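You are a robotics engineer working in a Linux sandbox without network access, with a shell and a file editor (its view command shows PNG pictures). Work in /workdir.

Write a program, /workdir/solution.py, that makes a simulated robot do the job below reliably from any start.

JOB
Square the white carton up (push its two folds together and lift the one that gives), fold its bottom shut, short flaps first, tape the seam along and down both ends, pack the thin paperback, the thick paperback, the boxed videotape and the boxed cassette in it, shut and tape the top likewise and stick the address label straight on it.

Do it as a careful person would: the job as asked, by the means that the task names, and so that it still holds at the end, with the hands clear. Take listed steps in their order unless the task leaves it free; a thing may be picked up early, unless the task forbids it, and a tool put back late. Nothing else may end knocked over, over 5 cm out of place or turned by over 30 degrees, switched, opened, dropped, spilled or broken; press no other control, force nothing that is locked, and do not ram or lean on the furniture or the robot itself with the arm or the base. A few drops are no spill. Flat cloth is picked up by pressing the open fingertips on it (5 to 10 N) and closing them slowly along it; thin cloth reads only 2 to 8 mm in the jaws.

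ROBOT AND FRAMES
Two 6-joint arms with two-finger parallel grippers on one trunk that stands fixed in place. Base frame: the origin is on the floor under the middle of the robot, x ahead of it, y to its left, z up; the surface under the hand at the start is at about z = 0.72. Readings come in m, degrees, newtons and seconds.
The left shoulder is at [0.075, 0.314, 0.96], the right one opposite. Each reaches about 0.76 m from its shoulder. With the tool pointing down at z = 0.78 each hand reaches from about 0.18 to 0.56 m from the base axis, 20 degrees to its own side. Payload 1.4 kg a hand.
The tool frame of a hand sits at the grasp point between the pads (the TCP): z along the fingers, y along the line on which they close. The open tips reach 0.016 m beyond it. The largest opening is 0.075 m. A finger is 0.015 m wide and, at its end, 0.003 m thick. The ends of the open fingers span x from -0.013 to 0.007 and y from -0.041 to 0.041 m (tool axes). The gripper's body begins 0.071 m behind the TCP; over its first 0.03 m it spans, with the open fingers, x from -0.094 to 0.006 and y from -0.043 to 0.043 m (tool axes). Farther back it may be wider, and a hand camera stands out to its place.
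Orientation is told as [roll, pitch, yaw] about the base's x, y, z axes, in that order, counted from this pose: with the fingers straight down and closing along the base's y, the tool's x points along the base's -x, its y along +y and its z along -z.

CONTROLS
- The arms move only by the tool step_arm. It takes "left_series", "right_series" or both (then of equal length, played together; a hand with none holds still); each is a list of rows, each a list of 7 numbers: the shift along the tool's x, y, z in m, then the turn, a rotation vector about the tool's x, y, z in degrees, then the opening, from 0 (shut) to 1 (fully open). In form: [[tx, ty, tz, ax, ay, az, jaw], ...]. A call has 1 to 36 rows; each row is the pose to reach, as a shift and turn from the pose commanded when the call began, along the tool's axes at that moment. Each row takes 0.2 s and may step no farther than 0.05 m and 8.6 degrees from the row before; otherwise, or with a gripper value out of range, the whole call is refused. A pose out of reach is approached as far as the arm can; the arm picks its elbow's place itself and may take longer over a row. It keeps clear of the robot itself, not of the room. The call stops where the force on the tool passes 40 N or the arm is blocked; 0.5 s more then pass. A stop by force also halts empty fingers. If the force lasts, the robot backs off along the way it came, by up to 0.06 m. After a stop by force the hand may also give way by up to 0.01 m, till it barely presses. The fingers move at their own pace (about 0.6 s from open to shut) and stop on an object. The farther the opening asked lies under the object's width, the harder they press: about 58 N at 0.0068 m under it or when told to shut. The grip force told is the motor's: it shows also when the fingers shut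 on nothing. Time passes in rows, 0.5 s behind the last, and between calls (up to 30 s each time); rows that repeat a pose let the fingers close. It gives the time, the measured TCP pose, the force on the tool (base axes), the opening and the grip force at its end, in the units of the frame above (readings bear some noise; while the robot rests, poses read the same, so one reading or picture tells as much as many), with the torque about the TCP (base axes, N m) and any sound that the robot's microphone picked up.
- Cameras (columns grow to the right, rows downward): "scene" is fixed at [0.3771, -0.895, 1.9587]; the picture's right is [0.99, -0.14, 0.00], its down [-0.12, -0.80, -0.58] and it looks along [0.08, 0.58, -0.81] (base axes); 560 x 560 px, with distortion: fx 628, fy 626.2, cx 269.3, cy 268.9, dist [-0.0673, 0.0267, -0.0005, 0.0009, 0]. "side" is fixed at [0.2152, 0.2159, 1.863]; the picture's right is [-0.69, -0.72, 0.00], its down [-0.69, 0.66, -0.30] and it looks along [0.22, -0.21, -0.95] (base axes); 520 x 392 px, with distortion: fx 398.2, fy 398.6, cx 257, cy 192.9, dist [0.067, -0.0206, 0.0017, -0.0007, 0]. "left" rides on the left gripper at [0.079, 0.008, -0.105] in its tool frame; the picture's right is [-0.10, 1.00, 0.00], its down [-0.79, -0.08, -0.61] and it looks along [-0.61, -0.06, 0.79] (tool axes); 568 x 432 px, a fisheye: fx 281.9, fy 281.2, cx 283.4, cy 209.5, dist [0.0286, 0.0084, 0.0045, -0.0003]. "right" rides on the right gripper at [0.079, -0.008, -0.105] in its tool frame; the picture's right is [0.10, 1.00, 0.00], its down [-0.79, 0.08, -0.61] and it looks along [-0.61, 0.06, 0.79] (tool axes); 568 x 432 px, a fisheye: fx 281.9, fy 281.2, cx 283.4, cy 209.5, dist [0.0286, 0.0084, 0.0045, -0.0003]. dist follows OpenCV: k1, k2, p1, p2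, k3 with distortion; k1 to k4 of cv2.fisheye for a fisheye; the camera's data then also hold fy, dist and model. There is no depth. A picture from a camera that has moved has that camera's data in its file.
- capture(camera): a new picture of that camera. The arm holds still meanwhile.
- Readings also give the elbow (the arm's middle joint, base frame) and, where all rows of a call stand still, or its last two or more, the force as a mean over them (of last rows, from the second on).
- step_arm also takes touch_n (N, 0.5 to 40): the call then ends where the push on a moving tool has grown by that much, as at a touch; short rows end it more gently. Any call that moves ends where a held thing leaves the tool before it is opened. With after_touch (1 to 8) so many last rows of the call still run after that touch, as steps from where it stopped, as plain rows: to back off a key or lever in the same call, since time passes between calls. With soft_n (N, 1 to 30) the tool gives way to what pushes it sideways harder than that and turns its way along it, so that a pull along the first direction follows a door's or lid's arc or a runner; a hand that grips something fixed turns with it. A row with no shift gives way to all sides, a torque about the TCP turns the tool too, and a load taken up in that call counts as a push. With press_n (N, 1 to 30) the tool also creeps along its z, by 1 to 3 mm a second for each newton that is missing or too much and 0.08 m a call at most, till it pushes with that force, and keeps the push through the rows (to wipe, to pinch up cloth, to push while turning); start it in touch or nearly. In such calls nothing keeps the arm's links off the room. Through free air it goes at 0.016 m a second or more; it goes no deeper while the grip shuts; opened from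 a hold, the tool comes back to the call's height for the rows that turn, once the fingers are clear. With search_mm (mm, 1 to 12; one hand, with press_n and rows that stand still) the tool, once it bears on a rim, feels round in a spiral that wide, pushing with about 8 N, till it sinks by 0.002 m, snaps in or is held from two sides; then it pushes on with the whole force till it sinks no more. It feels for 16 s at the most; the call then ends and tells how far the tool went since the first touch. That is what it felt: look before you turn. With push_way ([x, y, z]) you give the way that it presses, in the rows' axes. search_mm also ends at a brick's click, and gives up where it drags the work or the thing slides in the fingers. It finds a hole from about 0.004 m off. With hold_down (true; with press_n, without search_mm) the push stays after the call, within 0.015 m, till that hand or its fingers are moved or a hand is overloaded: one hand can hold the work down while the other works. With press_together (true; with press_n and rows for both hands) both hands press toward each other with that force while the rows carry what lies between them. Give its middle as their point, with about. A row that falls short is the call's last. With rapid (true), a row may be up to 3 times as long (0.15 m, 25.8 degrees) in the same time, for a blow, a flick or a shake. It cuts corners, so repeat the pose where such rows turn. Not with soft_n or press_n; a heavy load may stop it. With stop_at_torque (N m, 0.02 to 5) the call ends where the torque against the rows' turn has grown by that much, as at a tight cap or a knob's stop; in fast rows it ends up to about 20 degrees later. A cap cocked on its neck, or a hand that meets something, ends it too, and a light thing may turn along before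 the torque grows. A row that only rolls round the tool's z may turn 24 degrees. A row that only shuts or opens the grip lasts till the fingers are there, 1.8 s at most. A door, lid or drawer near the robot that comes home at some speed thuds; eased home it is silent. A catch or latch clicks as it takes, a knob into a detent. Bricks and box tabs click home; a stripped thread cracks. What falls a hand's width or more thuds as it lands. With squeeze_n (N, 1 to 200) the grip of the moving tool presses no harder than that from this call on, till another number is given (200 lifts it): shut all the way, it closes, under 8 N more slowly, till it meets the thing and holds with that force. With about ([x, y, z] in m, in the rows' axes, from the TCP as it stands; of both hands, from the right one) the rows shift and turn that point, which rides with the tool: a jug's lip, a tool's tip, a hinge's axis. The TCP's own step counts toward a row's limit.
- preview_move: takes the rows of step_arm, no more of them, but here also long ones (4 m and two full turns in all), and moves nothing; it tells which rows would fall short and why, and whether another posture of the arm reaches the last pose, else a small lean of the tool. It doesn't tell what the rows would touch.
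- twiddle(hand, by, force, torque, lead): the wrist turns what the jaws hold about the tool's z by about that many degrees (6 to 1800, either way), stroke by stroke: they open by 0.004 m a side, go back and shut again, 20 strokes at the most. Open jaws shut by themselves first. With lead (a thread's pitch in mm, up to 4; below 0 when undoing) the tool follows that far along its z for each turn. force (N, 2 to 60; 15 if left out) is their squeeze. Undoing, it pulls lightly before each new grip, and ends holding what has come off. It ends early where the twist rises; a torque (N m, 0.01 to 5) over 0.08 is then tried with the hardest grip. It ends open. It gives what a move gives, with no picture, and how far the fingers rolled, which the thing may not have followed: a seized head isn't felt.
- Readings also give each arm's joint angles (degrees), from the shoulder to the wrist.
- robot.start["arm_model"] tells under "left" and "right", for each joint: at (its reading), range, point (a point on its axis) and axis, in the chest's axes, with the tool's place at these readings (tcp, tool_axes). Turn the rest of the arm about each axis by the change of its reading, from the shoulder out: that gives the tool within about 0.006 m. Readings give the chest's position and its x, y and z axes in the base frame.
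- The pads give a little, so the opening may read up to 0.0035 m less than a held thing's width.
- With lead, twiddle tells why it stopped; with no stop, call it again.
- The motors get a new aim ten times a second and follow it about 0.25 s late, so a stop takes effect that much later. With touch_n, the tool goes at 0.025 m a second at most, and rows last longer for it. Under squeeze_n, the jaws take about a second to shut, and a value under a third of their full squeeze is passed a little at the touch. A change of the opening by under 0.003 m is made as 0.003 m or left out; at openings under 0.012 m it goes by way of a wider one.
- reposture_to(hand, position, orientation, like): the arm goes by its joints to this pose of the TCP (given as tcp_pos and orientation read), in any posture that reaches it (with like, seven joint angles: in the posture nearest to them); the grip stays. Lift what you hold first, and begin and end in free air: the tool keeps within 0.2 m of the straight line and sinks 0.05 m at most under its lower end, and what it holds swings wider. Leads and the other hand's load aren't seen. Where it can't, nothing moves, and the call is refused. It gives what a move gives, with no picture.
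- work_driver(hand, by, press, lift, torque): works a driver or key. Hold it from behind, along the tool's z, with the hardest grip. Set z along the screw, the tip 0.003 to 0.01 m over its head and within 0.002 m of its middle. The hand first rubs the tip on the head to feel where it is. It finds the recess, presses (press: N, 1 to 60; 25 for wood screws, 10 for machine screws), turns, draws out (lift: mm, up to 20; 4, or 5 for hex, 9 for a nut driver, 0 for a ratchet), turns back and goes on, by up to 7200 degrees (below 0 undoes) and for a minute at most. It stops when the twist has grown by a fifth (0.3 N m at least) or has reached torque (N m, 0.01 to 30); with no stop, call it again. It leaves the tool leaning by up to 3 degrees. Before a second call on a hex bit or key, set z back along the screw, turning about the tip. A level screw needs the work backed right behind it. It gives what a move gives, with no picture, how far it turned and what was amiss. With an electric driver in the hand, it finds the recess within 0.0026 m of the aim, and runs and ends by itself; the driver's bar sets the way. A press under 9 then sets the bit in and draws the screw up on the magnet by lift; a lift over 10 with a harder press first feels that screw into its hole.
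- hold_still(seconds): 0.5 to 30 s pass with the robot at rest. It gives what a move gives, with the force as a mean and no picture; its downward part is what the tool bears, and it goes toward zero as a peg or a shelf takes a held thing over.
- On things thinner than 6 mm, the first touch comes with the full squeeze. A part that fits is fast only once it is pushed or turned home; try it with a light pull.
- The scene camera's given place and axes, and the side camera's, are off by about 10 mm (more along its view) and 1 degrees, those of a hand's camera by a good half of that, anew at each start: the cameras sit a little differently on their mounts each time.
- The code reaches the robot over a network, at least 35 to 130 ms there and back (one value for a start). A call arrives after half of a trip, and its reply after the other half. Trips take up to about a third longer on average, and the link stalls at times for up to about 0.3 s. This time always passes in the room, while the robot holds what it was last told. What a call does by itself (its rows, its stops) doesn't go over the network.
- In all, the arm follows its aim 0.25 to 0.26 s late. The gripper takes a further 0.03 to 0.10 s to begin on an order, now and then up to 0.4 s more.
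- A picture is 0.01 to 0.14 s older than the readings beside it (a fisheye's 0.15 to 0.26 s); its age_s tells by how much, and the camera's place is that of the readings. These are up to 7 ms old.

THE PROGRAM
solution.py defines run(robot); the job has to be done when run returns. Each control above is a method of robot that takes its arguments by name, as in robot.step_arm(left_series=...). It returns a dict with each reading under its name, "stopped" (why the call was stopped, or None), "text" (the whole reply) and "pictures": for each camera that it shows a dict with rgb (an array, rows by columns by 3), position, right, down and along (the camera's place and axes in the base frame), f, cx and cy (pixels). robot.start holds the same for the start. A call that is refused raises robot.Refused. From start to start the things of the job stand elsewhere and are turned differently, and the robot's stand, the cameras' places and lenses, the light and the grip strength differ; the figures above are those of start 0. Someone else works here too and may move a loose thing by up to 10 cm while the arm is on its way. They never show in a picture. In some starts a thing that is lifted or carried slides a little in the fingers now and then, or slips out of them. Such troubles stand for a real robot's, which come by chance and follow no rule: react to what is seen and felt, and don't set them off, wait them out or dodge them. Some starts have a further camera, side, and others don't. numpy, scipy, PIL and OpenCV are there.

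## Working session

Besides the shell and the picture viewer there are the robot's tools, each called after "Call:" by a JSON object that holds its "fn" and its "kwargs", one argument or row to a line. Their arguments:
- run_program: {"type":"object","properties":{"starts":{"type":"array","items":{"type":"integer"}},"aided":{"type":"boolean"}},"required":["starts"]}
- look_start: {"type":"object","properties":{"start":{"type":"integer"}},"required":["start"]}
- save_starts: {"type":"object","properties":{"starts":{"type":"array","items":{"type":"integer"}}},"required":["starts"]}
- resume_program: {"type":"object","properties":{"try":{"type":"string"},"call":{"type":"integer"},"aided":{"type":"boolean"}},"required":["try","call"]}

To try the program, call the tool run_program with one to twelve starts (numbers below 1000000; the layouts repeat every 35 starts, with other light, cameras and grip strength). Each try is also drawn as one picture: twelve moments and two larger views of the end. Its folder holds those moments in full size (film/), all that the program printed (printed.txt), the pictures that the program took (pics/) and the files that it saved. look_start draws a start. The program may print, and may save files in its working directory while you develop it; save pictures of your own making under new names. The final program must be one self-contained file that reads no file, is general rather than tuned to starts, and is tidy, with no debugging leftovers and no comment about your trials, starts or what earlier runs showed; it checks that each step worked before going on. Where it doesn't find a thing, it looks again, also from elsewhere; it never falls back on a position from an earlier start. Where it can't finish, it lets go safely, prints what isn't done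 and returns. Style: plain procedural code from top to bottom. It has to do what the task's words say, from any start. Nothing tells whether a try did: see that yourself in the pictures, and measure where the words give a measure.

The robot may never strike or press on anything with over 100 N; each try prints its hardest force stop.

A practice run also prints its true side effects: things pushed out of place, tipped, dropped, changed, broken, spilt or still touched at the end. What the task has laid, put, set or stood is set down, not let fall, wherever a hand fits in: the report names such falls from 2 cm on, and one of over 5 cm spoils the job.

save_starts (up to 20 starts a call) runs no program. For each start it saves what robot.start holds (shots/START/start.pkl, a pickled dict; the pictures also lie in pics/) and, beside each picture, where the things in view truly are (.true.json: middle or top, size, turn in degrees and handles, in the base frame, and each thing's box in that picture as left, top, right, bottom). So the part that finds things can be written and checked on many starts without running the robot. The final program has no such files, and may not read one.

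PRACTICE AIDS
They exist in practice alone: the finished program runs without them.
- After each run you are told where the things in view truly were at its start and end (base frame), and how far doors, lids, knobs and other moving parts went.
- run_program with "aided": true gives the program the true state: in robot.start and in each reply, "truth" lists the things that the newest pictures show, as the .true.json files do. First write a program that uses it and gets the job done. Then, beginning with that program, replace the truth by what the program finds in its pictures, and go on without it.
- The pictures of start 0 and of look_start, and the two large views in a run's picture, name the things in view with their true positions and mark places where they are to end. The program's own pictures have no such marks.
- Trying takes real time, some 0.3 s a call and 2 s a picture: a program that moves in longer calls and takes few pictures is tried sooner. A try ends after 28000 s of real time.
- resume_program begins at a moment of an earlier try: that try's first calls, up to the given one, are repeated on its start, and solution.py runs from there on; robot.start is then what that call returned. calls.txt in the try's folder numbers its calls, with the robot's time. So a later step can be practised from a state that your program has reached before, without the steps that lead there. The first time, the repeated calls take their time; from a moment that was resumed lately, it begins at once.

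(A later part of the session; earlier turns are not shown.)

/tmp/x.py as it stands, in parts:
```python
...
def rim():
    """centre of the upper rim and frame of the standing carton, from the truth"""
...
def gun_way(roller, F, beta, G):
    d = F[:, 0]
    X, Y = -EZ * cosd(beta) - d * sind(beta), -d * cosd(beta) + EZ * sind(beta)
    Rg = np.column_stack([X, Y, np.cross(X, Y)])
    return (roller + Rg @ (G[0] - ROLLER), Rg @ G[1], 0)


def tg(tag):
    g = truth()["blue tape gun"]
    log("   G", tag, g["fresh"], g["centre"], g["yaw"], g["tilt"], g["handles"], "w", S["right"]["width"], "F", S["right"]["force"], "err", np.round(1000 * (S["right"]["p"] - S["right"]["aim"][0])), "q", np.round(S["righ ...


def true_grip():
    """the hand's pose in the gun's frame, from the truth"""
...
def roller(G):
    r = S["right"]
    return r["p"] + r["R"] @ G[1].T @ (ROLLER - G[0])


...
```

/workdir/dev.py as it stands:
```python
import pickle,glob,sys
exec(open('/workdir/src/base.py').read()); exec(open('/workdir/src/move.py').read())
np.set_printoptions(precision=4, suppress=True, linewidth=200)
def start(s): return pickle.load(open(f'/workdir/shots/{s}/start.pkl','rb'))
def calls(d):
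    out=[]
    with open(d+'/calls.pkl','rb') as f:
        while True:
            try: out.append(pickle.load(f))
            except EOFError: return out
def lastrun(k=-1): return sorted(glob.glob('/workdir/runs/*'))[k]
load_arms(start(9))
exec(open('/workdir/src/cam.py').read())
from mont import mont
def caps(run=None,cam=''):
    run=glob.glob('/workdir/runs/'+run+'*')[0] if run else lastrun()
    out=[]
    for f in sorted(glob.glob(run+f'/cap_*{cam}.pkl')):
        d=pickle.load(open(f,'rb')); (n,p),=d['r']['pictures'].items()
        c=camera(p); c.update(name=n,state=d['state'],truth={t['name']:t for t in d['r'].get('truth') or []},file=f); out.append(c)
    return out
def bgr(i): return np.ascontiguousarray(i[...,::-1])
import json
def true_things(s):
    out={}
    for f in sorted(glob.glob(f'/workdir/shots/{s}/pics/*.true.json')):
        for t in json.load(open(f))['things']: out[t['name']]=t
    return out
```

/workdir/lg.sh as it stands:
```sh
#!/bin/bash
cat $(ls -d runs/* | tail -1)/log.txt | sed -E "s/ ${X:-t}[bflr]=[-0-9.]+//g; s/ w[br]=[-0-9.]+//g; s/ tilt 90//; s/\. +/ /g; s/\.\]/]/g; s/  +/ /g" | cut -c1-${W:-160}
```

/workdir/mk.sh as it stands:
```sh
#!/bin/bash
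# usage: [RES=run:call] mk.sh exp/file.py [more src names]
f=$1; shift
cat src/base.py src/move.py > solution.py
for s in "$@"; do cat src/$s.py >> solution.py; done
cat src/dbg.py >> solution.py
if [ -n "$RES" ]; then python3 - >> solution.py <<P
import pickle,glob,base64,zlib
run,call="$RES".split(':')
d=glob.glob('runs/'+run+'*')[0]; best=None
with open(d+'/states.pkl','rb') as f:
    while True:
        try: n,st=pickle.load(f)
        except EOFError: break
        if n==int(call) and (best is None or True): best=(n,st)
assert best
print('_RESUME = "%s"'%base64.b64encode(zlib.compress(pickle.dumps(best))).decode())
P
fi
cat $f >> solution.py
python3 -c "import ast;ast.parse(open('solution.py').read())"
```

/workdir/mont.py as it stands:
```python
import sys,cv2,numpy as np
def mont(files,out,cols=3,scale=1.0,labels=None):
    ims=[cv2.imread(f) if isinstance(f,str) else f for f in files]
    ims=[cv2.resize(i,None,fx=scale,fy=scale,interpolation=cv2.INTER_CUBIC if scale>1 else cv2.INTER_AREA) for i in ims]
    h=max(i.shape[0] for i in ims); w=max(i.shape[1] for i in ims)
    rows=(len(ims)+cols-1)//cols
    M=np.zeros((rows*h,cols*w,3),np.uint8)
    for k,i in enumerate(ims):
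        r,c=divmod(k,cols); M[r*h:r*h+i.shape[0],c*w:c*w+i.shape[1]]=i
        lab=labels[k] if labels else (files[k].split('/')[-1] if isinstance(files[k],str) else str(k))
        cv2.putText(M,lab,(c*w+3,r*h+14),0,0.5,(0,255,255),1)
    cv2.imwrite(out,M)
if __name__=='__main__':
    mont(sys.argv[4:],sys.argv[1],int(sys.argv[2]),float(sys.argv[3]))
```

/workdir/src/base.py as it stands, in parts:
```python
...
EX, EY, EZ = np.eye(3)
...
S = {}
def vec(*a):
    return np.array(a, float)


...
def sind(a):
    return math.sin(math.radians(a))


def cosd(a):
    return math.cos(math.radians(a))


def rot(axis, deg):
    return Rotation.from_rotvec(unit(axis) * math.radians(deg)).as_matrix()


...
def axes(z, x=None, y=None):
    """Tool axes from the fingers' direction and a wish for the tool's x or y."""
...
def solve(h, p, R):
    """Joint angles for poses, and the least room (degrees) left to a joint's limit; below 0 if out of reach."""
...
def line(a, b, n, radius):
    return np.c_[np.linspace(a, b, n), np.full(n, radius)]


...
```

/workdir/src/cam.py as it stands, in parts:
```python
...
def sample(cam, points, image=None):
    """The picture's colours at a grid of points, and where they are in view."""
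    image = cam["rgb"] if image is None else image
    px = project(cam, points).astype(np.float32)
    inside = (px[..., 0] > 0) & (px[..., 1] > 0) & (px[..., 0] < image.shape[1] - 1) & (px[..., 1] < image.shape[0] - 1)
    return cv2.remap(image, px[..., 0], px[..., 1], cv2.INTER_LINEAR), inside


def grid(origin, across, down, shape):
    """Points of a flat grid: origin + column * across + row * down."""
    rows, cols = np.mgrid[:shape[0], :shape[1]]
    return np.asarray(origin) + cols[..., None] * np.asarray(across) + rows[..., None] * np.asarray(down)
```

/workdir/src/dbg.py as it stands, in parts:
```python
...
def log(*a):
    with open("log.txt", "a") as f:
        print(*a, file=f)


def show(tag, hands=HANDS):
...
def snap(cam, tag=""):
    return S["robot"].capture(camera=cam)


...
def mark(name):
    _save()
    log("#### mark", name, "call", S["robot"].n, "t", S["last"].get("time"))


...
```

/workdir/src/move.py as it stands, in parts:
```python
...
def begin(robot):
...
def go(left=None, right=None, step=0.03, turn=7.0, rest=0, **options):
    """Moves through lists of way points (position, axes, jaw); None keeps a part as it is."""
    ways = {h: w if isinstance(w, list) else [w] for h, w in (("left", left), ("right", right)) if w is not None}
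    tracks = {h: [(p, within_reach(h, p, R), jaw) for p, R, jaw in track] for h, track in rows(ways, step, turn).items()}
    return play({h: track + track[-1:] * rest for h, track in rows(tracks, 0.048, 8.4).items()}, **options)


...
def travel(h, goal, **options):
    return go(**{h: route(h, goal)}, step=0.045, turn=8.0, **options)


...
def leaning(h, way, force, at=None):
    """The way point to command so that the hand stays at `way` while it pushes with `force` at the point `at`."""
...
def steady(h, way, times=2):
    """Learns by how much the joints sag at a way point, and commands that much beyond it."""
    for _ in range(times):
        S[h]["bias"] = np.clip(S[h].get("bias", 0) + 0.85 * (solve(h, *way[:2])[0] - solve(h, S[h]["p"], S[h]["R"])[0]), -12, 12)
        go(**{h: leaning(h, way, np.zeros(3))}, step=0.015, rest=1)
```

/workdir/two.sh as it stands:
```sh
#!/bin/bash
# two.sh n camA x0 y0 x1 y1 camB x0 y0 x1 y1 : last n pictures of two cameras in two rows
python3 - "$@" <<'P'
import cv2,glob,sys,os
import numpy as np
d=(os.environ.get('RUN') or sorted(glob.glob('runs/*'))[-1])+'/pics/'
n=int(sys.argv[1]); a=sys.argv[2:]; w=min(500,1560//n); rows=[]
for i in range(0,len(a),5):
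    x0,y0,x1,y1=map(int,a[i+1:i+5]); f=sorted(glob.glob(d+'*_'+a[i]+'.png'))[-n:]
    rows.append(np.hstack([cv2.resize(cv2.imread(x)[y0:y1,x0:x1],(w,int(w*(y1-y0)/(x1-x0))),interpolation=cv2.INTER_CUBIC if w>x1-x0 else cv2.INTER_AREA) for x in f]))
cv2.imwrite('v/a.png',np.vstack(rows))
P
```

Call:
{"fn": "run_program", "kwargs": {
  "starts": [9],
  "aided": true
}}

```text
start 9: the program ran to its end; ended at 24 s after 13 calls; force stops 0; side effects: none; picture: runs/051_start9/film.png
truly, at the start (base frame, m): white carton middle [0.495, 0.045, 0.722], turned -90.0 degrees; thin paperback middle [0.639, 0.417, 0.782], turned -132.0 degrees; white carton inside top [0.437, 0.045, 0.798], turned -90.0 degrees; thick paperback middle [0.601, 0.375, 0.783], turned -132.0 degrees; boxed videotape middle [0.561, 0.331, 0.78], turned -132.0 degrees; boxed cassette middle [0.525, 0.292, 0.763], turned -132.0 degrees; address label middle [0.445, -0.448, 0.803], turned -90.0 degrees; white carton back bottom flap middle [0.393, -0.105, 0.731], turned to 0.0 degrees (shut 90.0, open 0.0); white carton front bottom flap middle [0.393, 0.045, 0.722], turned to 0.0 degrees (shut 90.0, open 0.0); white carton left bottom flap middle [0.397, 0.08, 0.728], turned to 0.0 degrees (shut 90.0, open 0.0); white carton back wall middle [0.494, -0.105, 0.731], turned to 178.0 degrees (shut 90.0, open 0.0); white carton left wall middle [0.495, 0.08, 0.728], turned to 2.0 degrees (shut 90.0, open 0.0); white carton back top flap middle [0.596, -0.105, 0.731], turned to 0.0 degrees (shut 90.0, open 0.0); white carton front top flap middle [0.596, 0.045, 0.722], turned to 0.0 degrees (shut 90.0, open 0.0); white carton left top flap middle [0.592, 0.08, 0.728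], turned to 0.0 degrees (shut 90.0, open 0.0); blue tape gun middle [0.508, -0.306, 0.757], turned 2.0 degrees
truly, at the end (base frame, m): white carton middle [0.495, 0.045, 0.722], turned -90.0 degrees; thin paperback middle [0.639, 0.417, 0.782], turned -132.0 degrees; white carton inside top [0.437, 0.045, 0.798], turned -90.0 degrees; thick paperback middle [0.601, 0.375, 0.783], turned -132.0 degrees; boxed videotape middle [0.561, 0.331, 0.78], turned -132.0 degrees; boxed cassette middle [0.525, 0.292, 0.763], turned -132.0 degrees; address label middle [0.445, -0.448, 0.803], turned -90.0 degrees; label feeder middle [0.471, -0.448, 0.765], turned -90.0 degrees; blue tape gun middle [0.508, -0.306, 0.757], turned 2.0 degrees; taping board middle [0.51, -0.38, 0.724], turned -90.0 degrees; orange t-shirt middle [0.84, -0.502, 0.752], its own corners (two of the hem, then the upper outer ends) [[0.845, -0.581, 0.721], [0.837, -0.509, 0.721], [0.939, -0.453, 0.721], [0.764, -0.557, 0.721]], the middle of its top edge [0.863, -0.419, 0.725], 20% lying open; white carton right top flap middle [0.592, -0.14, 0.724], turned to -0.0 degrees (shut 90.0, open 0.0); white carton back top flap middle [0.596, -0.105, 0.731], turned to 0.0 degrees (shut 90.0, open 0.0); white carton back wall middle [0.494, -0.105, 0.731], turned to 178.0 degrees (shut 90.0, open 0.0); white carton back bottom flap middle [0.393, -0.105, 0.731], turned to 0.0 degrees (shut 90.0, open 0.0); paperback book middle [0.772, -0.778, 0.879], turned -89.0 degrees
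truly, parts that move: white carton back bottom flap turns from 90 (shut) to 0 (open) degrees: 0 at the start, 0 to 0 on the way, 0 at the end; white carton front bottom flap turns from 90 (shut) to 0 (open) degrees: 0 at the start, 0 to 0 on the way, 0 at the end; white carton left bottom flap turns from 90 (shut) to 0 (open) degrees: 0 at the start, 0 to 0 on the way, 0 at the end; white carton back wall turns from 90 (shut) to 0 (open) degrees: 178 at the start, 178 to 178 on the way, 178 at the end; white carton left wall turns from 90 (shut) to 0 (open) degrees: 2 at the start, 2 to 2 on the way, 2 at the end; white carton back top flap turns from 90 (shut) to 0 (open) degrees: 0 at the start, 0 to 0 on the way, 0 at the end; white carton front top flap turns from 90 (shut) to 0 (open) degrees: 0 at the start, 0 to 0 on the way, 0 at the end; white carton left top flap turns from 90 (shut) to 0 (open) degrees: 0 at the start, 0 to 0 on the way, 0 at the end
```

```bash
cd /workdir; ./two.sh 3 right 84 0 484 400
```

```text
(no output)
```

View /workdir/v/a.png

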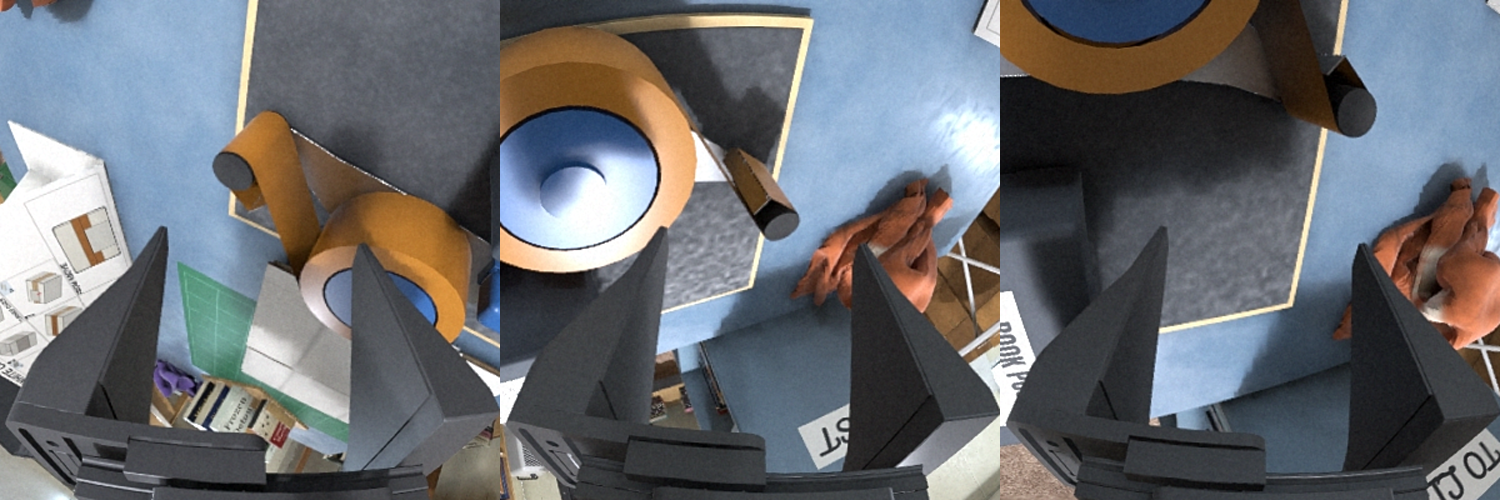

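```bash
cd /workdir; python3 - <<'P'
exec(open('/workdir/dev.py').read())
ims=[]
for c in caps('051','right'):
    g=grid((0.58,-0.27,0.783),(0.0002,0,0),(0,-0.0002,0),(600,500))
    im,_=sample(c,g); im=bgr(im)
    im=(255*(im/255.)**0.6).astype(np.uint8)
    for k in range(0,600,50): cv2.line(im,(0,k),(8,k),(0,255,0),1)
    for k in range(0,500,50): cv2.line(im,(k,0),(k,8),(0,255,0),1)
    ims.append(im)
cv2.imwrite('v/a.png',np.hstack(ims))
P
```

```text
(no output)
```

View /workdir/v/a.png

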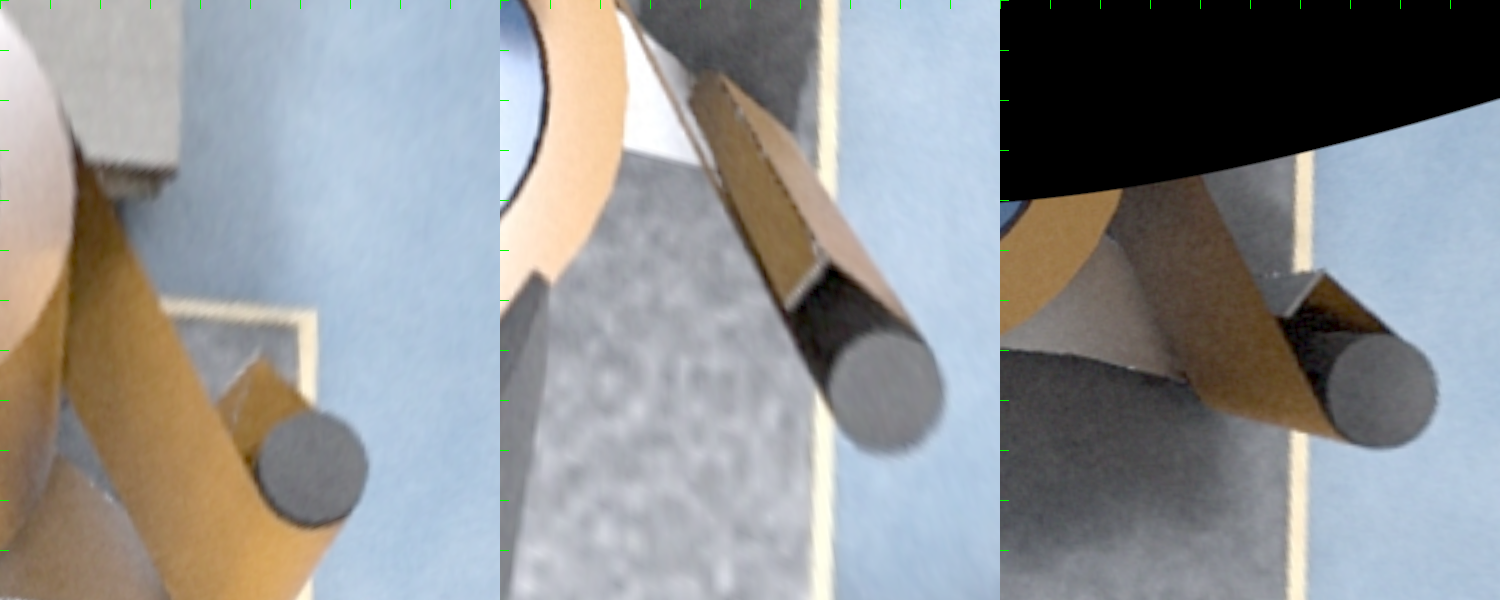

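```bash
cd /workdir; cat > exp/e15.py <<'P'


def run(robot):
    robot = begin(robot)
    snap("side"); c, F = rim(); d, m = F[:, 0], F[:, 1]; c = c + 0.005 * EZ
    G = true_grip()
    W = lambda s, z, beta: gun_way(c + s * d + z * EZ, F, beta, G)
    def at(tag, pics=True):
        if pics: snap("scene"); snap("left")
        snap("side"); g = true_grip(); X = (S["right"]["R"] @ g[1].T)[:, 0]
        log(tag, "roller", np.round(1000 * F.T @ (roller(G) - c)), np.round(1000 * F.T @ (roller(g) - c)), "beta", round(math.degrees(math.atan2(-X @ d, -X[2]))), "F", np.round(F.T @ S["right"]["force"], 1), "c", np.round(1000 * F.T @ (rim()[0] - c)))
    P = lambda s, z, beta, f=np.zeros(3): leaning("right", W(s, z, beta), f, c + s * d + z * EZ)
    def B(s, z, beta, f=np.zeros(3)):
        return P(s - 0.012 * sind(beta) + 0.024 * cosd(beta), z - 0.012 * cosd(beta) - 0.024 * sind(beta), beta, f)
    go(right=P(0.13, -0.013, 45)); steady("right", W(0.13, -0.015, 45), 1); at("start", False)
    go(right=[P(0.12, -0.02, 45), P(0.12, -0.058, 45)], step=0.006); at("down"); mark("down")
    for beta in (35, 25, 15, 5):
        go(right=[B(0.108, -0.04, beta)], step=0.006, turn=3); at("tilt%d" % beta)
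    go(right=[B(0.108, -0.03, 5), B(0.16, -0.03, 5)], step=0.006, turn=3); at("out")
P
cat exp/lib.py exp/e15.py > /tmp/x.py; RES=050:158 ./mk.sh /tmp/x.py
```

```text
(no output)
```

Call:
{"fn": "resume_program", "kwargs": {
  "try": "050_start9",
  "call": 158,
  "aided": true
}}

```text
start 9: the program ran to its end; ended at 260 s after 28 calls; force stops 0; side effects: post gun is still touched; picture: runs/052_start9/film.png
truly, at the start (base frame, m): white carton middle [0.495, 0.045, 0.722], turned -90.0 degrees; thin paperback middle [0.639, 0.417, 0.782], turned -132.0 degrees; white carton inside top [0.437, 0.045, 0.798], turned -90.0 degrees; thick paperback middle [0.601, 0.375, 0.783], turned -132.0 degrees; boxed videotape middle [0.561, 0.331, 0.78], turned -132.0 degrees; boxed cassette middle [0.525, 0.292, 0.763], turned -132.0 degrees; address label middle [0.445, -0.448, 0.803], turned -90.0 degrees; white carton back bottom flap middle [0.393, -0.105, 0.731], turned to 0.0 degrees (shut 90.0, open 0.0); white carton front bottom flap middle [0.393, 0.045, 0.722], turned to 0.0 degrees (shut 90.0, open 0.0); white carton left bottom flap middle [0.397, 0.08, 0.728], turned to 0.0 degrees (shut 90.0, open 0.0); white carton back wall middle [0.494, -0.105, 0.731], turned to 178.0 degrees (shut 90.0, open 0.0); white carton left wall middle [0.495, 0.08, 0.728], turned to 2.0 degrees (shut 90.0, open 0.0); white carton back top flap middle [0.596, -0.105, 0.731], turned to 0.0 degrees (shut 90.0, open 0.0); white carton front top flap middle [0.596, 0.045, 0.722], turned to 0.0 degrees (shut 90.0, open 0.0); white carton left top flap middle [0.592, 0.08, 0.728], turned to 0.0 degrees (shut 90.0, open 0.0); blue tape gun middle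 [0.508, -0.306, 0.757], turned 2.0 degrees
truly, at the end (base frame, m): white carton middle [0.452, -0.074, 0.859], turned -47.0 degrees; thin paperback middle [0.639, 0.417, 0.782], turned -132.0 degrees; white carton inside top [0.508, -0.022, 0.916], turned -47.0 degrees; thick paperback middle [0.601, 0.375, 0.783], turned -132.0 degrees; boxed videotape middle [0.561, 0.331, 0.78], turned -132.0 degrees; boxed cassette middle [0.525, 0.292, 0.763], turned -132.0 degrees; address label middle [0.445, -0.448, 0.803], turned -90.0 degrees; blue tape gun middle [0.394, 0.111, 1.028], turned -41.0 degrees; white carton left bottom flap middle [0.459, 0.032, 0.918], turned to 89.8 degrees (shut 90.0, open 0.0); white carton left wall middle [0.433, 0.06, 0.859], turned to 89.8 degrees (shut 90.0, open 0.0); white carton front bottom flap middle [0.48, -0.049, 0.922], turned to 90.1 degrees (shut 90.0, open 0.0); white carton back bottom flap middle [0.537, 0.004, 0.922], turned to 90.1 degrees (shut 90.0, open 0.0); white carton back wall middle [0.565, 0.029, 0.859], turned to 90.2 degrees (shut 90.0, open 0.0); white carton right bottom flap middle [0.559, -0.077, 0.918], turned to 89.8 degrees (shut 90.0, open 0.0); white carton left top flap middle [0.433, 0.06, 0.762], turned to -0.0 degrees (shut 90.0, open 0.0); order rack middle [0.582, 0.355, 0.735], turned -132.0 degrees
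truly, parts that move: white carton back bottom flap turns from 90 (shut) to 0 (open) degrees: 0 at the start, 0 to 90.3 on the way, 90.1 at the end; white carton front bottom flap turns from 90 (shut) to 0 (open) degrees: 0 at the start, 0 to 90.3 on the way, 90.1 at the end; white carton left bottom flap turns from 90 (shut) to 0 (open) degrees: 0 at the start, 0 to 90 on the way, 89.8 at the end; white carton back wall turns from 90 (shut) to 0 (open) degrees: 178 at the start, 90.2 to 178 on the way, 90.2 at the end; white carton left wall turns from 90 (shut) to 0 (open) degrees: 2 at the start, 2 to 89.8 on the way, 89.8 at the end; white carton back top flap turns from 90 (shut) to 0 (open) degrees: 0 at the start, 0 to 1.5 on the way, 1.5 at the end; white carton front top flap turns from 90 (shut) to 0 (open) degrees: 0 at the start, 0 to 1.2 on the way, 1.2 at the end; white carton left top flap turns from 90 (shut) to 0 (open) degrees: 0 at the start, 0 to 0 on the way, -0 at the end
```

```bash
cd /workdir; ./lg.sh; ./two.sh 6 left 200 70 380 250 scene 210 190 380 360
```

```text
start roller [131 -3 -16] [131 -3 -16] beta 44 F [-4.4 3.3 -5.4] c [ 0 0 -5]
down roller [121 -3 -56] [123 -4 -55] beta 44 F [ 0.3 0.2 -1.9] c [-5 -1 -5]
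#### mark down call 166 t 248.2
 ~~ call 167 ['heard: snap']
tilt35 roller [114 -8 -57] [117 -9 -59] beta 36 F [ 3.6 -5 -4.2] c [-13 -1 -5]
tilt25 roller [116 -10 -55] [119 -11 -55] beta 27 F [ 3.9 -4.6 -4 ] c [-16 -2 -5]
tilt15 roller [116 -10 -53] [121 -10 -54] beta 17 F [ 2.7 -6 -2.6] c [-27 -1 -5]
tilt5 roller [117 -14 -49] [121 -13 -51] beta 9 F [ 1.2 -6 -2.8] c [-35 -2 -5]
out roller [168 -7 -44] [170 -7 -45] beta 8 F [-2.8 6.3 -7.3] c [-35 -2 -5]
```

View /workdir/v/a.png

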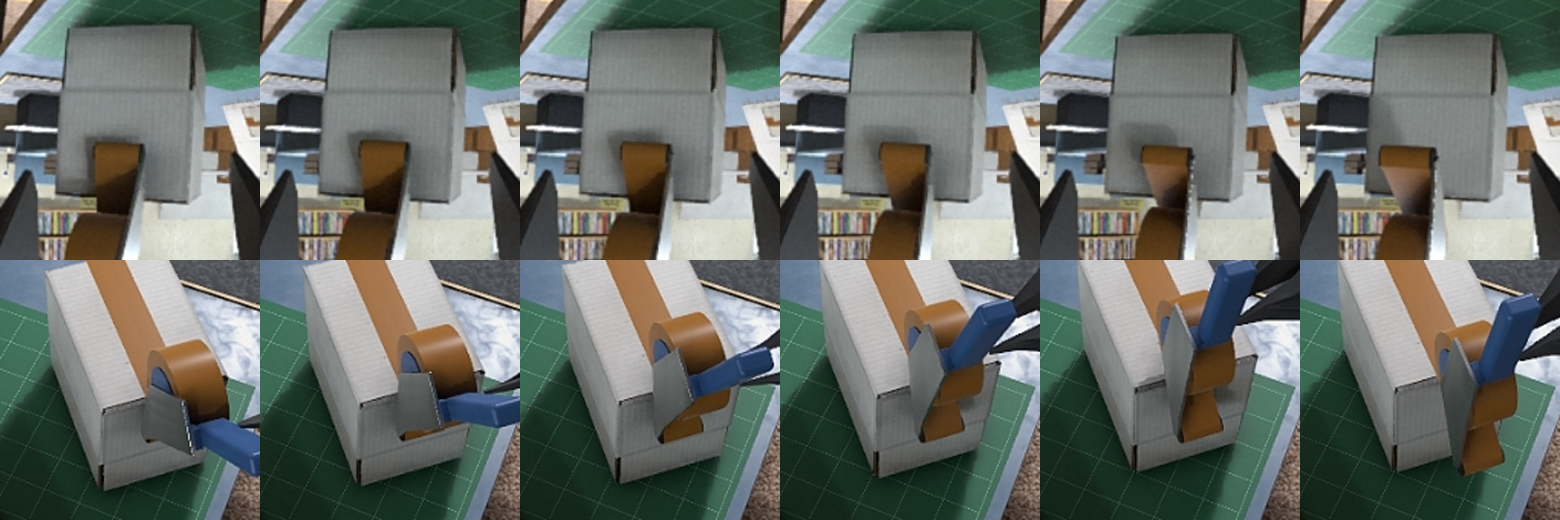

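```bash
cd /workdir; cat > exp/e17.py <<'P'


def run(robot):
    robot = begin(robot)
    snap("side"); c, F = rim(); d, m = F[:, 0], F[:, 1]; c = c + 0.005 * EZ
    G = true_grip()
    W = lambda s, z, beta: gun_way(c + s * d + z * EZ, F, beta, G)
    go(right=[W(0.15, -0.05, 36), W(0.15, 0.05, 30), W(0.0, 0.07, 10), W(-0.2, 0.06, 0)], step=0.02); snap("left"); snap("scene"); snap("side"); mark("taped")
    travel("left", (vec(0.36, 0.16, 0.92), axes(vec(0.65, -0.7, -0.4), x=-EZ), 1)); snap("left"); snap("right"); snap("scene"); snap("side")
P
cat exp/lib.py exp/e17.py > /tmp/x.py; RES=052:170 ./mk.sh /tmp/x.py
```

```text
(no output)
```

Call:
{"fn": "resume_program", "kwargs": {
  "try": "052_start9",
  "call": 170,
  "aided": true
}}

```text
start 9: the program ran to its end; ended at 263 s after 10 calls; force stops 0; side effects: post gun is still touched; picture: runs/053_start9/film.png
truly, at the start (base frame, m): white carton middle [0.495, 0.045, 0.722], turned -90.0 degrees; thin paperback middle [0.639, 0.417, 0.782], turned -132.0 degrees; white carton inside top [0.437, 0.045, 0.798], turned -90.0 degrees; thick paperback middle [0.601, 0.375, 0.783], turned -132.0 degrees; boxed videotape middle [0.561, 0.331, 0.78], turned -132.0 degrees; boxed cassette middle [0.525, 0.292, 0.763], turned -132.0 degrees; address label middle [0.445, -0.448, 0.803], turned -90.0 degrees; white carton back bottom flap middle [0.393, -0.105, 0.731], turned to 0.0 degrees (shut 90.0, open 0.0); white carton front bottom flap middle [0.393, 0.045, 0.722], turned to 0.0 degrees (shut 90.0, open 0.0); white carton left bottom flap middle [0.397, 0.08, 0.728], turned to 0.0 degrees (shut 90.0, open 0.0); white carton back wall middle [0.494, -0.105, 0.731], turned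 to 178.0 degrees (shut 90.0, open 0.0); white carton left wall middle [0.495, 0.08, 0.728], turned to 2.0 degrees (shut 90.0, open 0.0); white carton back top flap middle [0.596, -0.105, 0.731], turned to 0.0 degrees (shut 90.0, open 0.0); white carton front top flap middle [0.596, 0.045, 0.722], turned to 0.0 degrees (shut 90.0, open 0.0); white carton left top flap middle [0.592, 0.08, 0.728], turned to 0.0 degrees (shut 90.0, open 0.0); blue tape gun middle [0.508, -0.306, 0.757], turned 2.0 degrees
truly, at the end (base frame, m): white carton middle [0.436, -0.057, 0.859], turned -48.0 degrees; thin paperback middle [0.639, 0.417, 0.782], turned -132.0 degrees; white carton inside top [0.493, -0.006, 0.916], turned -48.0 degrees; thick paperback middle [0.601, 0.375, 0.783], turned -132.0 degrees; boxed videotape middle [0.561, 0.331, 0.78], turned -132.0 degrees; boxed cassette middle [0.525, 0.292, 0.763], turned -132.0 degrees; address label middle [0.445, -0.448, 0.803], turned -90.0 degrees; blue tape gun middle [0.654, -0.198, 1.1], turned -121.0 degrees; white carton left wall middle [0.419, 0.077, 0.859], turned to 89.8 degrees (shut 90.0, open 0.0); white carton left bottom flap middle [0.444, 0.049, 0.918], turned to 89.9 degrees (shut 90.0, open 0.0); white carton left top flap middle [0.419, 0.077, 0.762], turned to -0.0 degrees (shut 90.0, open 0.0); white carton back bottom flap middle [0.522, 0.019, 0.922], turned to 90.2 degrees (shut 90.0, open 0.0); white carton front bottom flap middle [0.464, -0.032, 0.922], turned to 90.2 degrees (shut 90.0, open 0.0); white carton back wall middle [0.551, 0.045, 0.859], turned to 90.2 degrees (shut 90.0, open 0.0); white carton back top flap middle [0.55, 0.044, 0.758], turned to 1.4 degrees (shut 90.0, open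 0.0); white carton front top flap middle [0.436, -0.057, 0.758], turned to 1.2 degrees (shut 90.0, open 0.0)
truly, parts that move: white carton back bottom flap turns from 90 (shut) to 0 (open) degrees: 0 at the start, 0 to 90.2 on the way, 90.2 at the end; white carton front bottom flap turns from 90 (shut) to 0 (open) degrees: 0 at the start, 0 to 90.3 on the way, 90.2 at the end; white carton left bottom flap turns from 90 (shut) to 0 (open) degrees: 0 at the start, 0 to 90 on the way, 89.9 at the end; white carton back wall turns from 90 (shut) to 0 (open) degrees: 178 at the start, 90.2 to 178 on the way, 90.2 at the end; white carton left wall turns from 90 (shut) to 0 (open) degrees: 2 at the start, 2 to 89.8 on the way, 89.8 at the end; white carton back top flap turns from 90 (shut) to 0 (open) degrees: 0 at the start, 0 to 1.4 on the way, 1.4 at the end; white carton front top flap turns from 90 (shut) to 0 (open) degrees: 0 at the start, 0 to 1.2 on the way, 1.2 at the end; white carton left top flap turns from 90 (shut) to 0 (open) degrees: 0 at the start, 0 to 0 on the way, -0 at the end
```

```bash
cd /workdir; ./lg.sh; python3 - <<'P'
import cv2,glob
import numpy as np
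d=sorted(glob.glob('runs/*'))[-1]+'/pics/'
L=sorted(glob.glob(d+'*_left.png'))[-2:]; Sc=sorted(glob.glob(d+'*_scene.png'))[-2]
cv2.imwrite('v/a.png',np.hstack([cv2.resize(cv2.imread(L[0])[50:270,170:390],(432,432)),cv2.imread(L[1]),cv2.resize(cv2.imread(Sc)[150:366,170:386],(432,432))]))
P
```

```text
#### mark taped call 175 t 257.5
```

View /workdir/v/a.png

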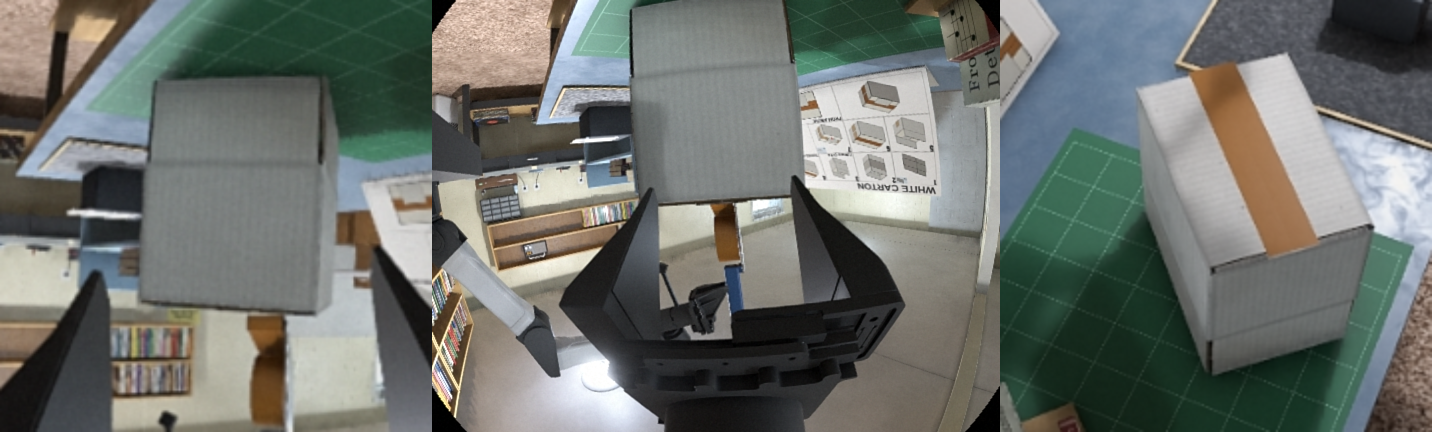

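```bash
cd /workdir; python3 - <<'P'
import cv2,glob
import numpy as np
d=sorted(glob.glob('runs/*'))[-1]+'/pics/'
R=sorted(glob.glob(d+'*_right.png'))[-1]; Sd=sorted(glob.glob(d+'*_side.png'))[-1]; Sc=sorted(glob.glob(d+'*_scene.png'))[-2]
z=lambda f,x,y,n: cv2.resize(cv2.imread(f)[y:y+n,x:x+n],(432,432),interpolation=cv2.INTER_CUBIC)
cv2.imwrite('v/a.png',np.hstack([cv2.imread(R)[:,:432],z(Sd,220,160,120),z(Sc,250,160,60),z(Sc,285,245,60)]))
P
```

```text
(no output)
```

View /workdir/v/a.png

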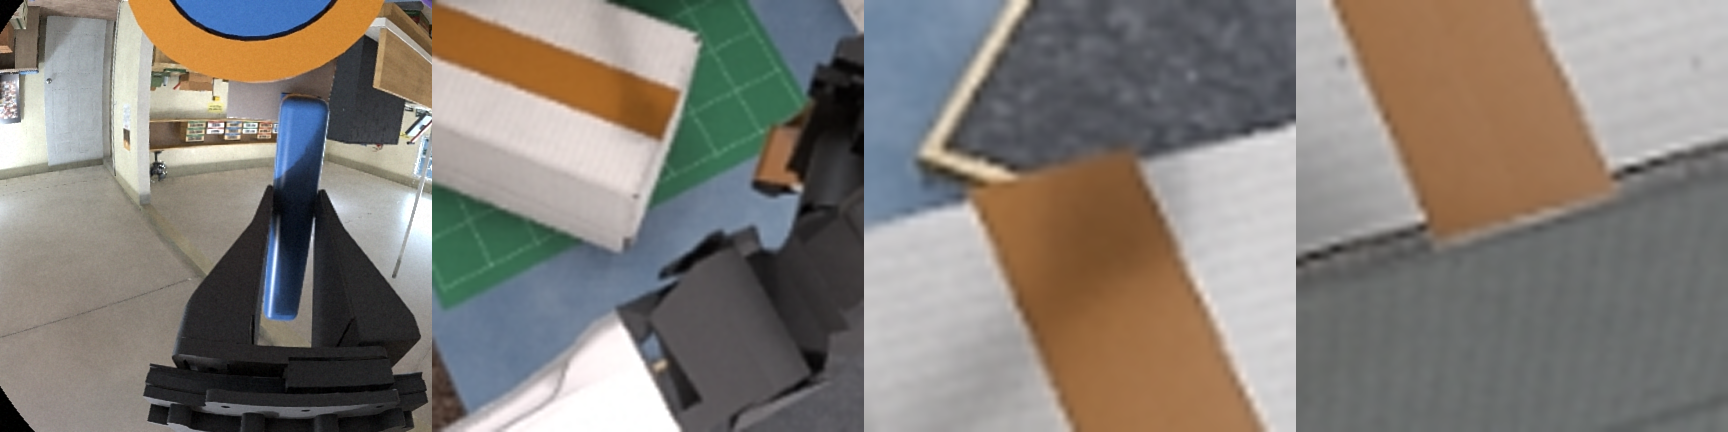

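```bash
cd /workdir; cat > exp/e17.py <<'P'


def run(robot):
    robot = begin(robot)
    snap("side"); c, F = rim(); d, m = F[:, 0], F[:, 1]; c = c + 0.005 * EZ
    G = true_grip(); S["right"]["bias"] = 0
    at = lambda h, psi, G, dz, jaw: (h + rot(EZ, psi) @ G[0] + dz * EZ, rot(EZ, psi) @ G[1], jaw)
    h1 = vec(0.35, -0.39, 0.757)
    travel("right", at(h1, 70, G, 0.09, 0)); snap("side"); tg("over")
    go(right=at(h1, 70, G, 0.0, 0), step=0.015); go(right=at(h1, 70, G, 0.0, 0.6)); go(right=at(h1, 70, G, 0.1, 0.6)); snap("side"); tg("parked")
    S["right"]["load"] = []; mark("parked")
    travel("right", (c - 0.2 * d + 0.02 * m + 0.0 * EZ, axes(0.7 * d - 0.55 * m - 0.5 * EZ, x=-EZ), 1)); snap("right"); show("x", ["right"])
P
cat exp/lib.py exp/e17.py > /tmp/x.py; RES=053:175 ./mk.sh /tmp/x.py
```

```text
(no output)
```

Call:
{"fn": "resume_program", "kwargs": {
  "try": "053_start9",
  "call": 175,
  "aided": true
}}

```text
start 9: the program ran to its end; ended at 280 s after 11 calls; force stops 0; side effects: none; picture: runs/054_start9/film.png
truly, at the start (base frame, m): white carton middle [0.495, 0.045, 0.722], turned -90.0 degrees; thin paperback middle [0.639, 0.417, 0.782], turned -132.0 degrees; white carton inside top [0.437, 0.045, 0.798], turned -90.0 degrees; thick paperback middle [0.601, 0.375, 0.783], turned -132.0 degrees; boxed videotape middle [0.561, 0.331, 0.78], turned -132.0 degrees; boxed cassette middle [0.525, 0.292, 0.763], turned -132.0 degrees; address label middle [0.445, -0.448, 0.803], turned -90.0 degrees; white carton back bottom flap middle [0.393, -0.105, 0.731], turned to 0.0 degrees (shut 90.0, open 0.0); white carton front bottom flap middle [0.393, 0.045, 0.722], turned to 0.0 degrees (shut 90.0, open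 0.0); white carton left bottom flap middle [0.397, 0.08, 0.728], turned to 0.0 degrees (shut 90.0, open 0.0); white carton back wall middle [0.494, -0.105, 0.731], turned to 178.0 degrees (shut 90.0, open 0.0); white carton left wall middle [0.495, 0.08, 0.728], turned to 2.0 degrees (shut 90.0, open 0.0); white carton back top flap middle [0.596, -0.105, 0.731], turned to 0.0 degrees (shut 90.0, open 0.0); white carton front top flap middle [0.596, 0.045, 0.722], turned to 0.0 degrees (shut 90.0, open 0.0); white carton left top flap middle [0.592, 0.08, 0.728], turned to 0.0 degrees (shut 90.0, open 0.0); blue tape gun middle [0.508, -0.306, 0.757], turned 2.0 degrees
truly, at the end (base frame, m): white carton middle [0.436, -0.057, 0.859], turned -48.0 degrees; thin paperback middle [0.639, 0.417, 0.782], turned -132.0 degrees; white carton inside top [0.493, -0.006, 0.916], turned -48.0 degrees; thick paperback middle [0.601, 0.375, 0.783], turned -132.0 degrees; boxed videotape middle [0.561, 0.331, 0.78], turned -132.0 degrees; boxed cassette middle [0.525, 0.292, 0.763], turned -132.0 degrees; address label middle [0.445, -0.448, 0.803], turned -90.0 degrees; white carton right wall middle [0.568, -0.09, 0.859], turned to 89.8 degrees (shut 90.0, open 0.0); white carton right bottom flap middle [0.542, -0.061, 0.918], turned to 89.9 degrees (shut 90.0, open 0.0); white carton right top flap middle [0.568, -0.09, 0.762], turned to 0.0 degrees (shut 90.0, open 0.0); white carton front bottom flap middle [0.464, -0.032, 0.922], turned to 90.2 degrees (shut 90.0, open 0.0); white carton back bottom flap middle [0.522, 0.019, 0.922], turned to 90.2 degrees (shut 90.0, open 0.0); white carton back wall middle [0.551, 0.045, 0.859], turned to 90.2 degrees (shut 90.0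, open 0.0); white carton front top flap middle [0.436, -0.057, 0.758], turned to 1.2 degrees (shut 90.0, open 0.0); white carton left bottom flap middle [0.444, 0.049, 0.918], turned to 89.9 degrees (shut 90.0, open 0.0); white carton back top flap middle [0.55, 0.044, 0.758], turned to 1.4 degrees (shut 90.0, open 0.0)
truly, parts that move: white carton back bottom flap turns from 90 (shut) to 0 (open) degrees: 0 at the start, 0 to 90.2 on the way, 90.2 at the end; white carton front bottom flap turns from 90 (shut) to 0 (open) degrees: 0 at the start, 0 to 90.2 on the way, 90.2 at the end; white carton left bottom flap turns from 90 (shut) to 0 (open) degrees: 0 at the start, 0 to 89.9 on the way, 89.9 at the end; white carton back wall turns from 90 (shut) to 0 (open) degrees: 178 at the start, 90.2 to 178 on the way, 90.2 at the end; white carton left wall turns from 90 (shut) to 0 (open) degrees: 2 at the start, 2 to 89.8 on the way, 89.8 at the end; white carton back top flap turns from 90 (shut) to 0 (open) degrees: 0 at the start, 0 to 1.4 on the way, 1.4 at the end; white carton front top flap turns from 90 (shut) to 0 (open) degrees: 0 at the start, 0 to 1.2 on the way, 1.2 at the end; white carton left top flap turns from 90 (shut) to 0 (open) degrees: 0 at the start, 0 to 0 on the way, -0 at the end
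```

```bash
cd /workdir; ./lg.sh; ./two.sh 1 right 0 0 568 432
```

```text
 G over True [0.364, -0.299, 0.833] 71.0 5 [[0.349, -0.393, 0.834]] w 0.0218 F [ 3.6 -1.6 -4.4] err [-1 -7 -6] q [-28 15 120 46 78 83]
 G parked True [0.361, -0.288, 0.757] 71.0 0 [[0.348, -0.382, 0.757]] w 0.0446 F [-0.5 -0.1 -2.4] err [ 3 -1 -3] q [-28 13 120 47 75 84]
#### mark parked call 183 t 271.2
[x] t=279.9 
 r p=[ 0.6097 -0.1677 0.9206] err=[-3 0 -6] rerr=[-2 2 -1] F=[-5.4 -0.1 -0.6] w=0.0746 q=[ 0 61 40 66 27 -96]
```

View /workdir/v/a.png

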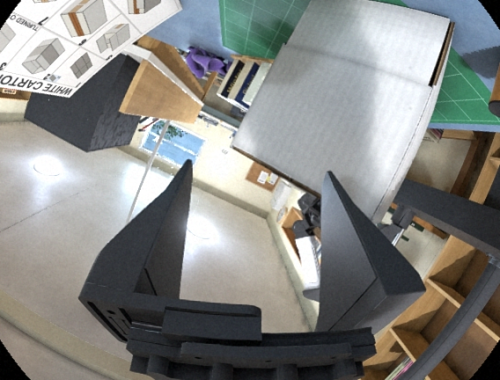

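```bash
cd /workdir; cat > exp/e15.py <<'P'


def run(robot):
    robot = begin(robot)
    snap("side"); c, F = rim(); d, m = F[:, 0], F[:, 1]; c = c + 0.005 * EZ
    G = true_grip()
    W = lambda s, z, beta: gun_way(c + s * d + z * EZ, F, beta, G)
    def at(tag, pics=False):
        if pics: snap("scene"); snap("left")
        snap("side"); g = true_grip(); X = (S["right"]["R"] @ g[1].T)[:, 0]
        log(tag, "roller", np.round(1000 * F.T @ (roller(G) - c)), np.round(1000 * F.T @ (roller(g) - c)), "beta", round(math.degrees(math.atan2(-X @ d, -X[2]))), "F", np.round(F.T @ S["right"]["force"], 1), "c", np.round(1000 * F.T @ (rim()[0] - c)))
    P = lambda s, z, beta, f=np.zeros(3): leaning("right", W(s, z, beta), f, c + s * d + z * EZ)
    for beta in (-6, -15, -25, -38):
        log(np.round(solve("right", *W(-0.125, -0.06, beta)[:2])[0]), solve("right", *W(-0.125, -0.02, beta)[:2])[1])
        go(right=P(-0.145, -0.07, beta)); steady("right", W(-0.145, -0.07, beta), 1)
        go(right=P(-0.1255, -0.07, beta, 3 * d), step=0.01, rest=2); at("wall%d" % beta)
        r = go(right=P(-0.1255, -0.02, beta, 3 * d), step=0.008); at("up")
        if "rip" in r["text"]: break
        go(right=P(-0.145, -0.02, beta))
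P
cat exp/lib.py exp/e15.py > /tmp/x.py; RES=049:132 ./mk.sh /tmp/x.py
```

```text
(no output)
```

Call:
{"fn": "resume_program", "kwargs": {
  "try": "049_start9",
  "call": 132,
  "aided": true
}}

```text
start 9: the program ran to its end; ended at 248 s after 29 calls; force stops 0; side effects: post gun is still touched; post carton back bottom is still touched; post carton front bottom is still touched; picture: runs/055_start9/film.png
truly, at the start (base frame, m): white carton middle [0.495, 0.045, 0.722], turned -90.0 degrees; thin paperback middle [0.639, 0.417, 0.782], turned -132.0 degrees; white carton inside top [0.437, 0.045, 0.798], turned -90.0 degrees; thick paperback middle [0.601, 0.375, 0.783], turned -132.0 degrees; boxed videotape middle [0.561, 0.331, 0.78], turned -132.0 degrees; boxed cassette middle [0.525, 0.292, 0.763], turned -132.0 degrees; address label middle [0.445, -0.448, 0.803], turned -90.0 degrees; white carton back bottom flap middle [0.393, -0.105, 0.731], turned to 0.0 degrees (shut 90.0, open 0.0); white carton front bottom flap middle [0.393, 0.045, 0.722], turned to 0.0 degrees (shut 90.0, open 0.0); white carton left bottom flap middle [0.397, 0.08, 0.728], turned to 0.0 degrees (shut 90.0, open 0.0); white carton back wall middle [0.494, -0.105, 0.731], turned to 178.0 degrees (shut 90.0, open 0.0); white carton left wall middle [0.495, 0.08, 0.728], turned to 2.0 degrees (shut 90.0, open 0.0); white carton back top flap middle [0.596, -0.105, 0.731], turned to 0.0 degrees (shut 90.0, open 0.0); white carton front top flap middle [0.596, 0.045, 0.722], turned to 0.0 degrees (shut 90.0, open 0.0); white carton left top flap middle [0.592, 0.08, 0.728], turned to 0.0 degrees (shut 90.0, open 0.0); blue tape gun middle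 [0.508, -0.306, 0.757], turned 2.0 degrees
truly, at the end (base frame, m): white carton middle [0.426, -0.048, 0.859], turned -48.0 degrees; thin paperback middle [0.639, 0.417, 0.782], turned -132.0 degrees; white carton inside top [0.482, 0.004, 0.916], turned -48.0 degrees; thick paperback middle [0.601, 0.375, 0.783], turned -132.0 degrees; boxed videotape middle [0.561, 0.331, 0.78], turned -132.0 degrees; boxed cassette middle [0.525, 0.292, 0.763], turned -132.0 degrees; address label middle [0.445, -0.448, 0.803], turned -90.0 degrees; white carton left bottom flap middle [0.433, 0.059, 0.918], turned to 90.0 degrees (shut 90.0, open 0.0); white carton left wall middle [0.407, 0.087, 0.859], turned to 89.8 degrees (shut 90.0, open 0.0); white carton front bottom flap middle [0.454, -0.022, 0.922], turned to 90.3 degrees (shut 90.0, open 0.0); white carton back bottom flap middle [0.511, 0.03, 0.922], turned to 90.3 degrees (shut 90.0, open 0.0); blue tape gun middle [0.66, -0.191, 0.993], turned 133.0 degrees; white carton back wall middle [0.539, 0.056, 0.859], turned to 90.2 degrees (shut 90.0, open 0.0); white carton right bottom flap middle [0.532, -0.05, 0.918], turned to 90.0 degrees (shut 90.0, open 0.0); white carton left top flap middle [0.407, 0.087, 0.761], turned to -0.0 degrees (shut 90.0, open 0.0); white carton front top flap middle [0.426, -0.047, 0.758], turned to 1.2 degrees (shut 90.0, open 0.0)
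truly, parts that move: white carton back bottom flap turns from 90 (shut) to 0 (open) degrees: 0 at the start, 0 to 90.3 on the way, 90.3 at the end; white carton front bottom flap turns from 90 (shut) to 0 (open) degrees: 0 at the start, 0 to 90.3 on the way, 90.3 at the end; white carton left bottom flap turns from 90 (shut) to 0 (open) degrees: 0 at the start, 0 to 90 on the way, 90 at the end; white carton back wall turns from 90 (shut) to 0 (open) degrees: 178 at the start, 90.2 to 178 on the way, 90.2 at the end; white carton left wall turns from 90 (shut) to 0 (open) degrees: 2 at the start, 2 to 89.8 on the way, 89.8 at the end; white carton back top flap turns from 90 (shut) to 0 (open) degrees: 0 at the start, 0 to 0 on the way, 0 at the end; white carton front top flap turns from 90 (shut) to 0 (open) degrees: 0 at the start, 0 to 1.2 on the way, 1.2 at the end; white carton left top flap turns from 90 (shut) to 0 (open) degrees: 0 at the start, 0 to 0 on the way, -0 at the end
```

```bash
cd /workdir; ./lg.sh
```

```text
[ 6 21 90 -2 54 -3] 47.68843932885335
wall-6 roller [-119 0 -70] [-122 3 -72] beta -7 F [-8.9 -4.8 -3 ] c [ 0 0 -5]
up roller [-119 -5 -19] [-124 -3 -22] beta -6 F [-2.8 -1.5 -7.9] c [ 0 0 -5]
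[ 2 28 84 -1 47 4] 41.49005531914311
wall-15 roller [-121 -4 -70] [-124 1 -74] beta -15 F [-9.6 -5 -3.9] c [ 0 0 -5]
up roller [-121 -10 -18] [-124 -7 -23] beta -15 F [-4.2 -0.1 -8.5] c [ 1 -1 -5]
[-2 36 77 -1 41 12] 34.80061335456611
wall-25 roller [-123 -3 -68] [-124 3 -74] beta -25 F [-11.2 -6 -4.2] c [ 0 0 -5]
up roller [-123 -7 -20] [-123 -0 -26] beta -24 F [-3.1 0.8 -7 ] c [ 1 -1 -5]
[-6 47 68 -3 34 23] 26.75937137475878
wall-38 roller [-126 -3 -67] [-125 8 -75] beta -37 F [-11.2 -4.8 -4.7] c [ 0 0 -5]
up roller [-126 -5 -19] [-124 4 -28] beta -36 F [-2.9 -1.6 -8.1] c [ 1 -1 -5]
```

```bash
cd /workdir; python3 - <<'P'
s=open('exp/e15.py').read()
i=s.index('    for beta in (-6')
s=s[:i]+'''    for beta, N in ((-70, 2), (-70, 4), (-70, 7), (-85, 7)):
        log(np.round(solve("right", *W(-0.125, -0.06, beta)[:2])[0]), solve("right", *W(-0.125, -0.02, beta)[:2])[1])
        go(right=P(-0.15, -0.07, beta)); steady("right", W(-0.15, -0.07, beta), 1); G = true_grip(); steady("right", W(-0.145, -0.07, beta), 1)
        go(right=P(-0.1255, -0.07, beta, N * d), step=0.01, rest=2); at("wall%d %d" % (beta, N))
        r = go(right=P(-0.1255, -0.015, beta, N * d), step=0.008); at("up")
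        if "rip" in r["text"]: break
        go(right=P(-0.145, -0.02, beta))
    snap("scene"); snap("right")
'''
open('exp/e15.py','w').write(s)
P
cat exp/lib.py exp/e15.py > /tmp/x.py; RES=049:132 ./mk.sh /tmp/x.py
```

```text
(no output)
```

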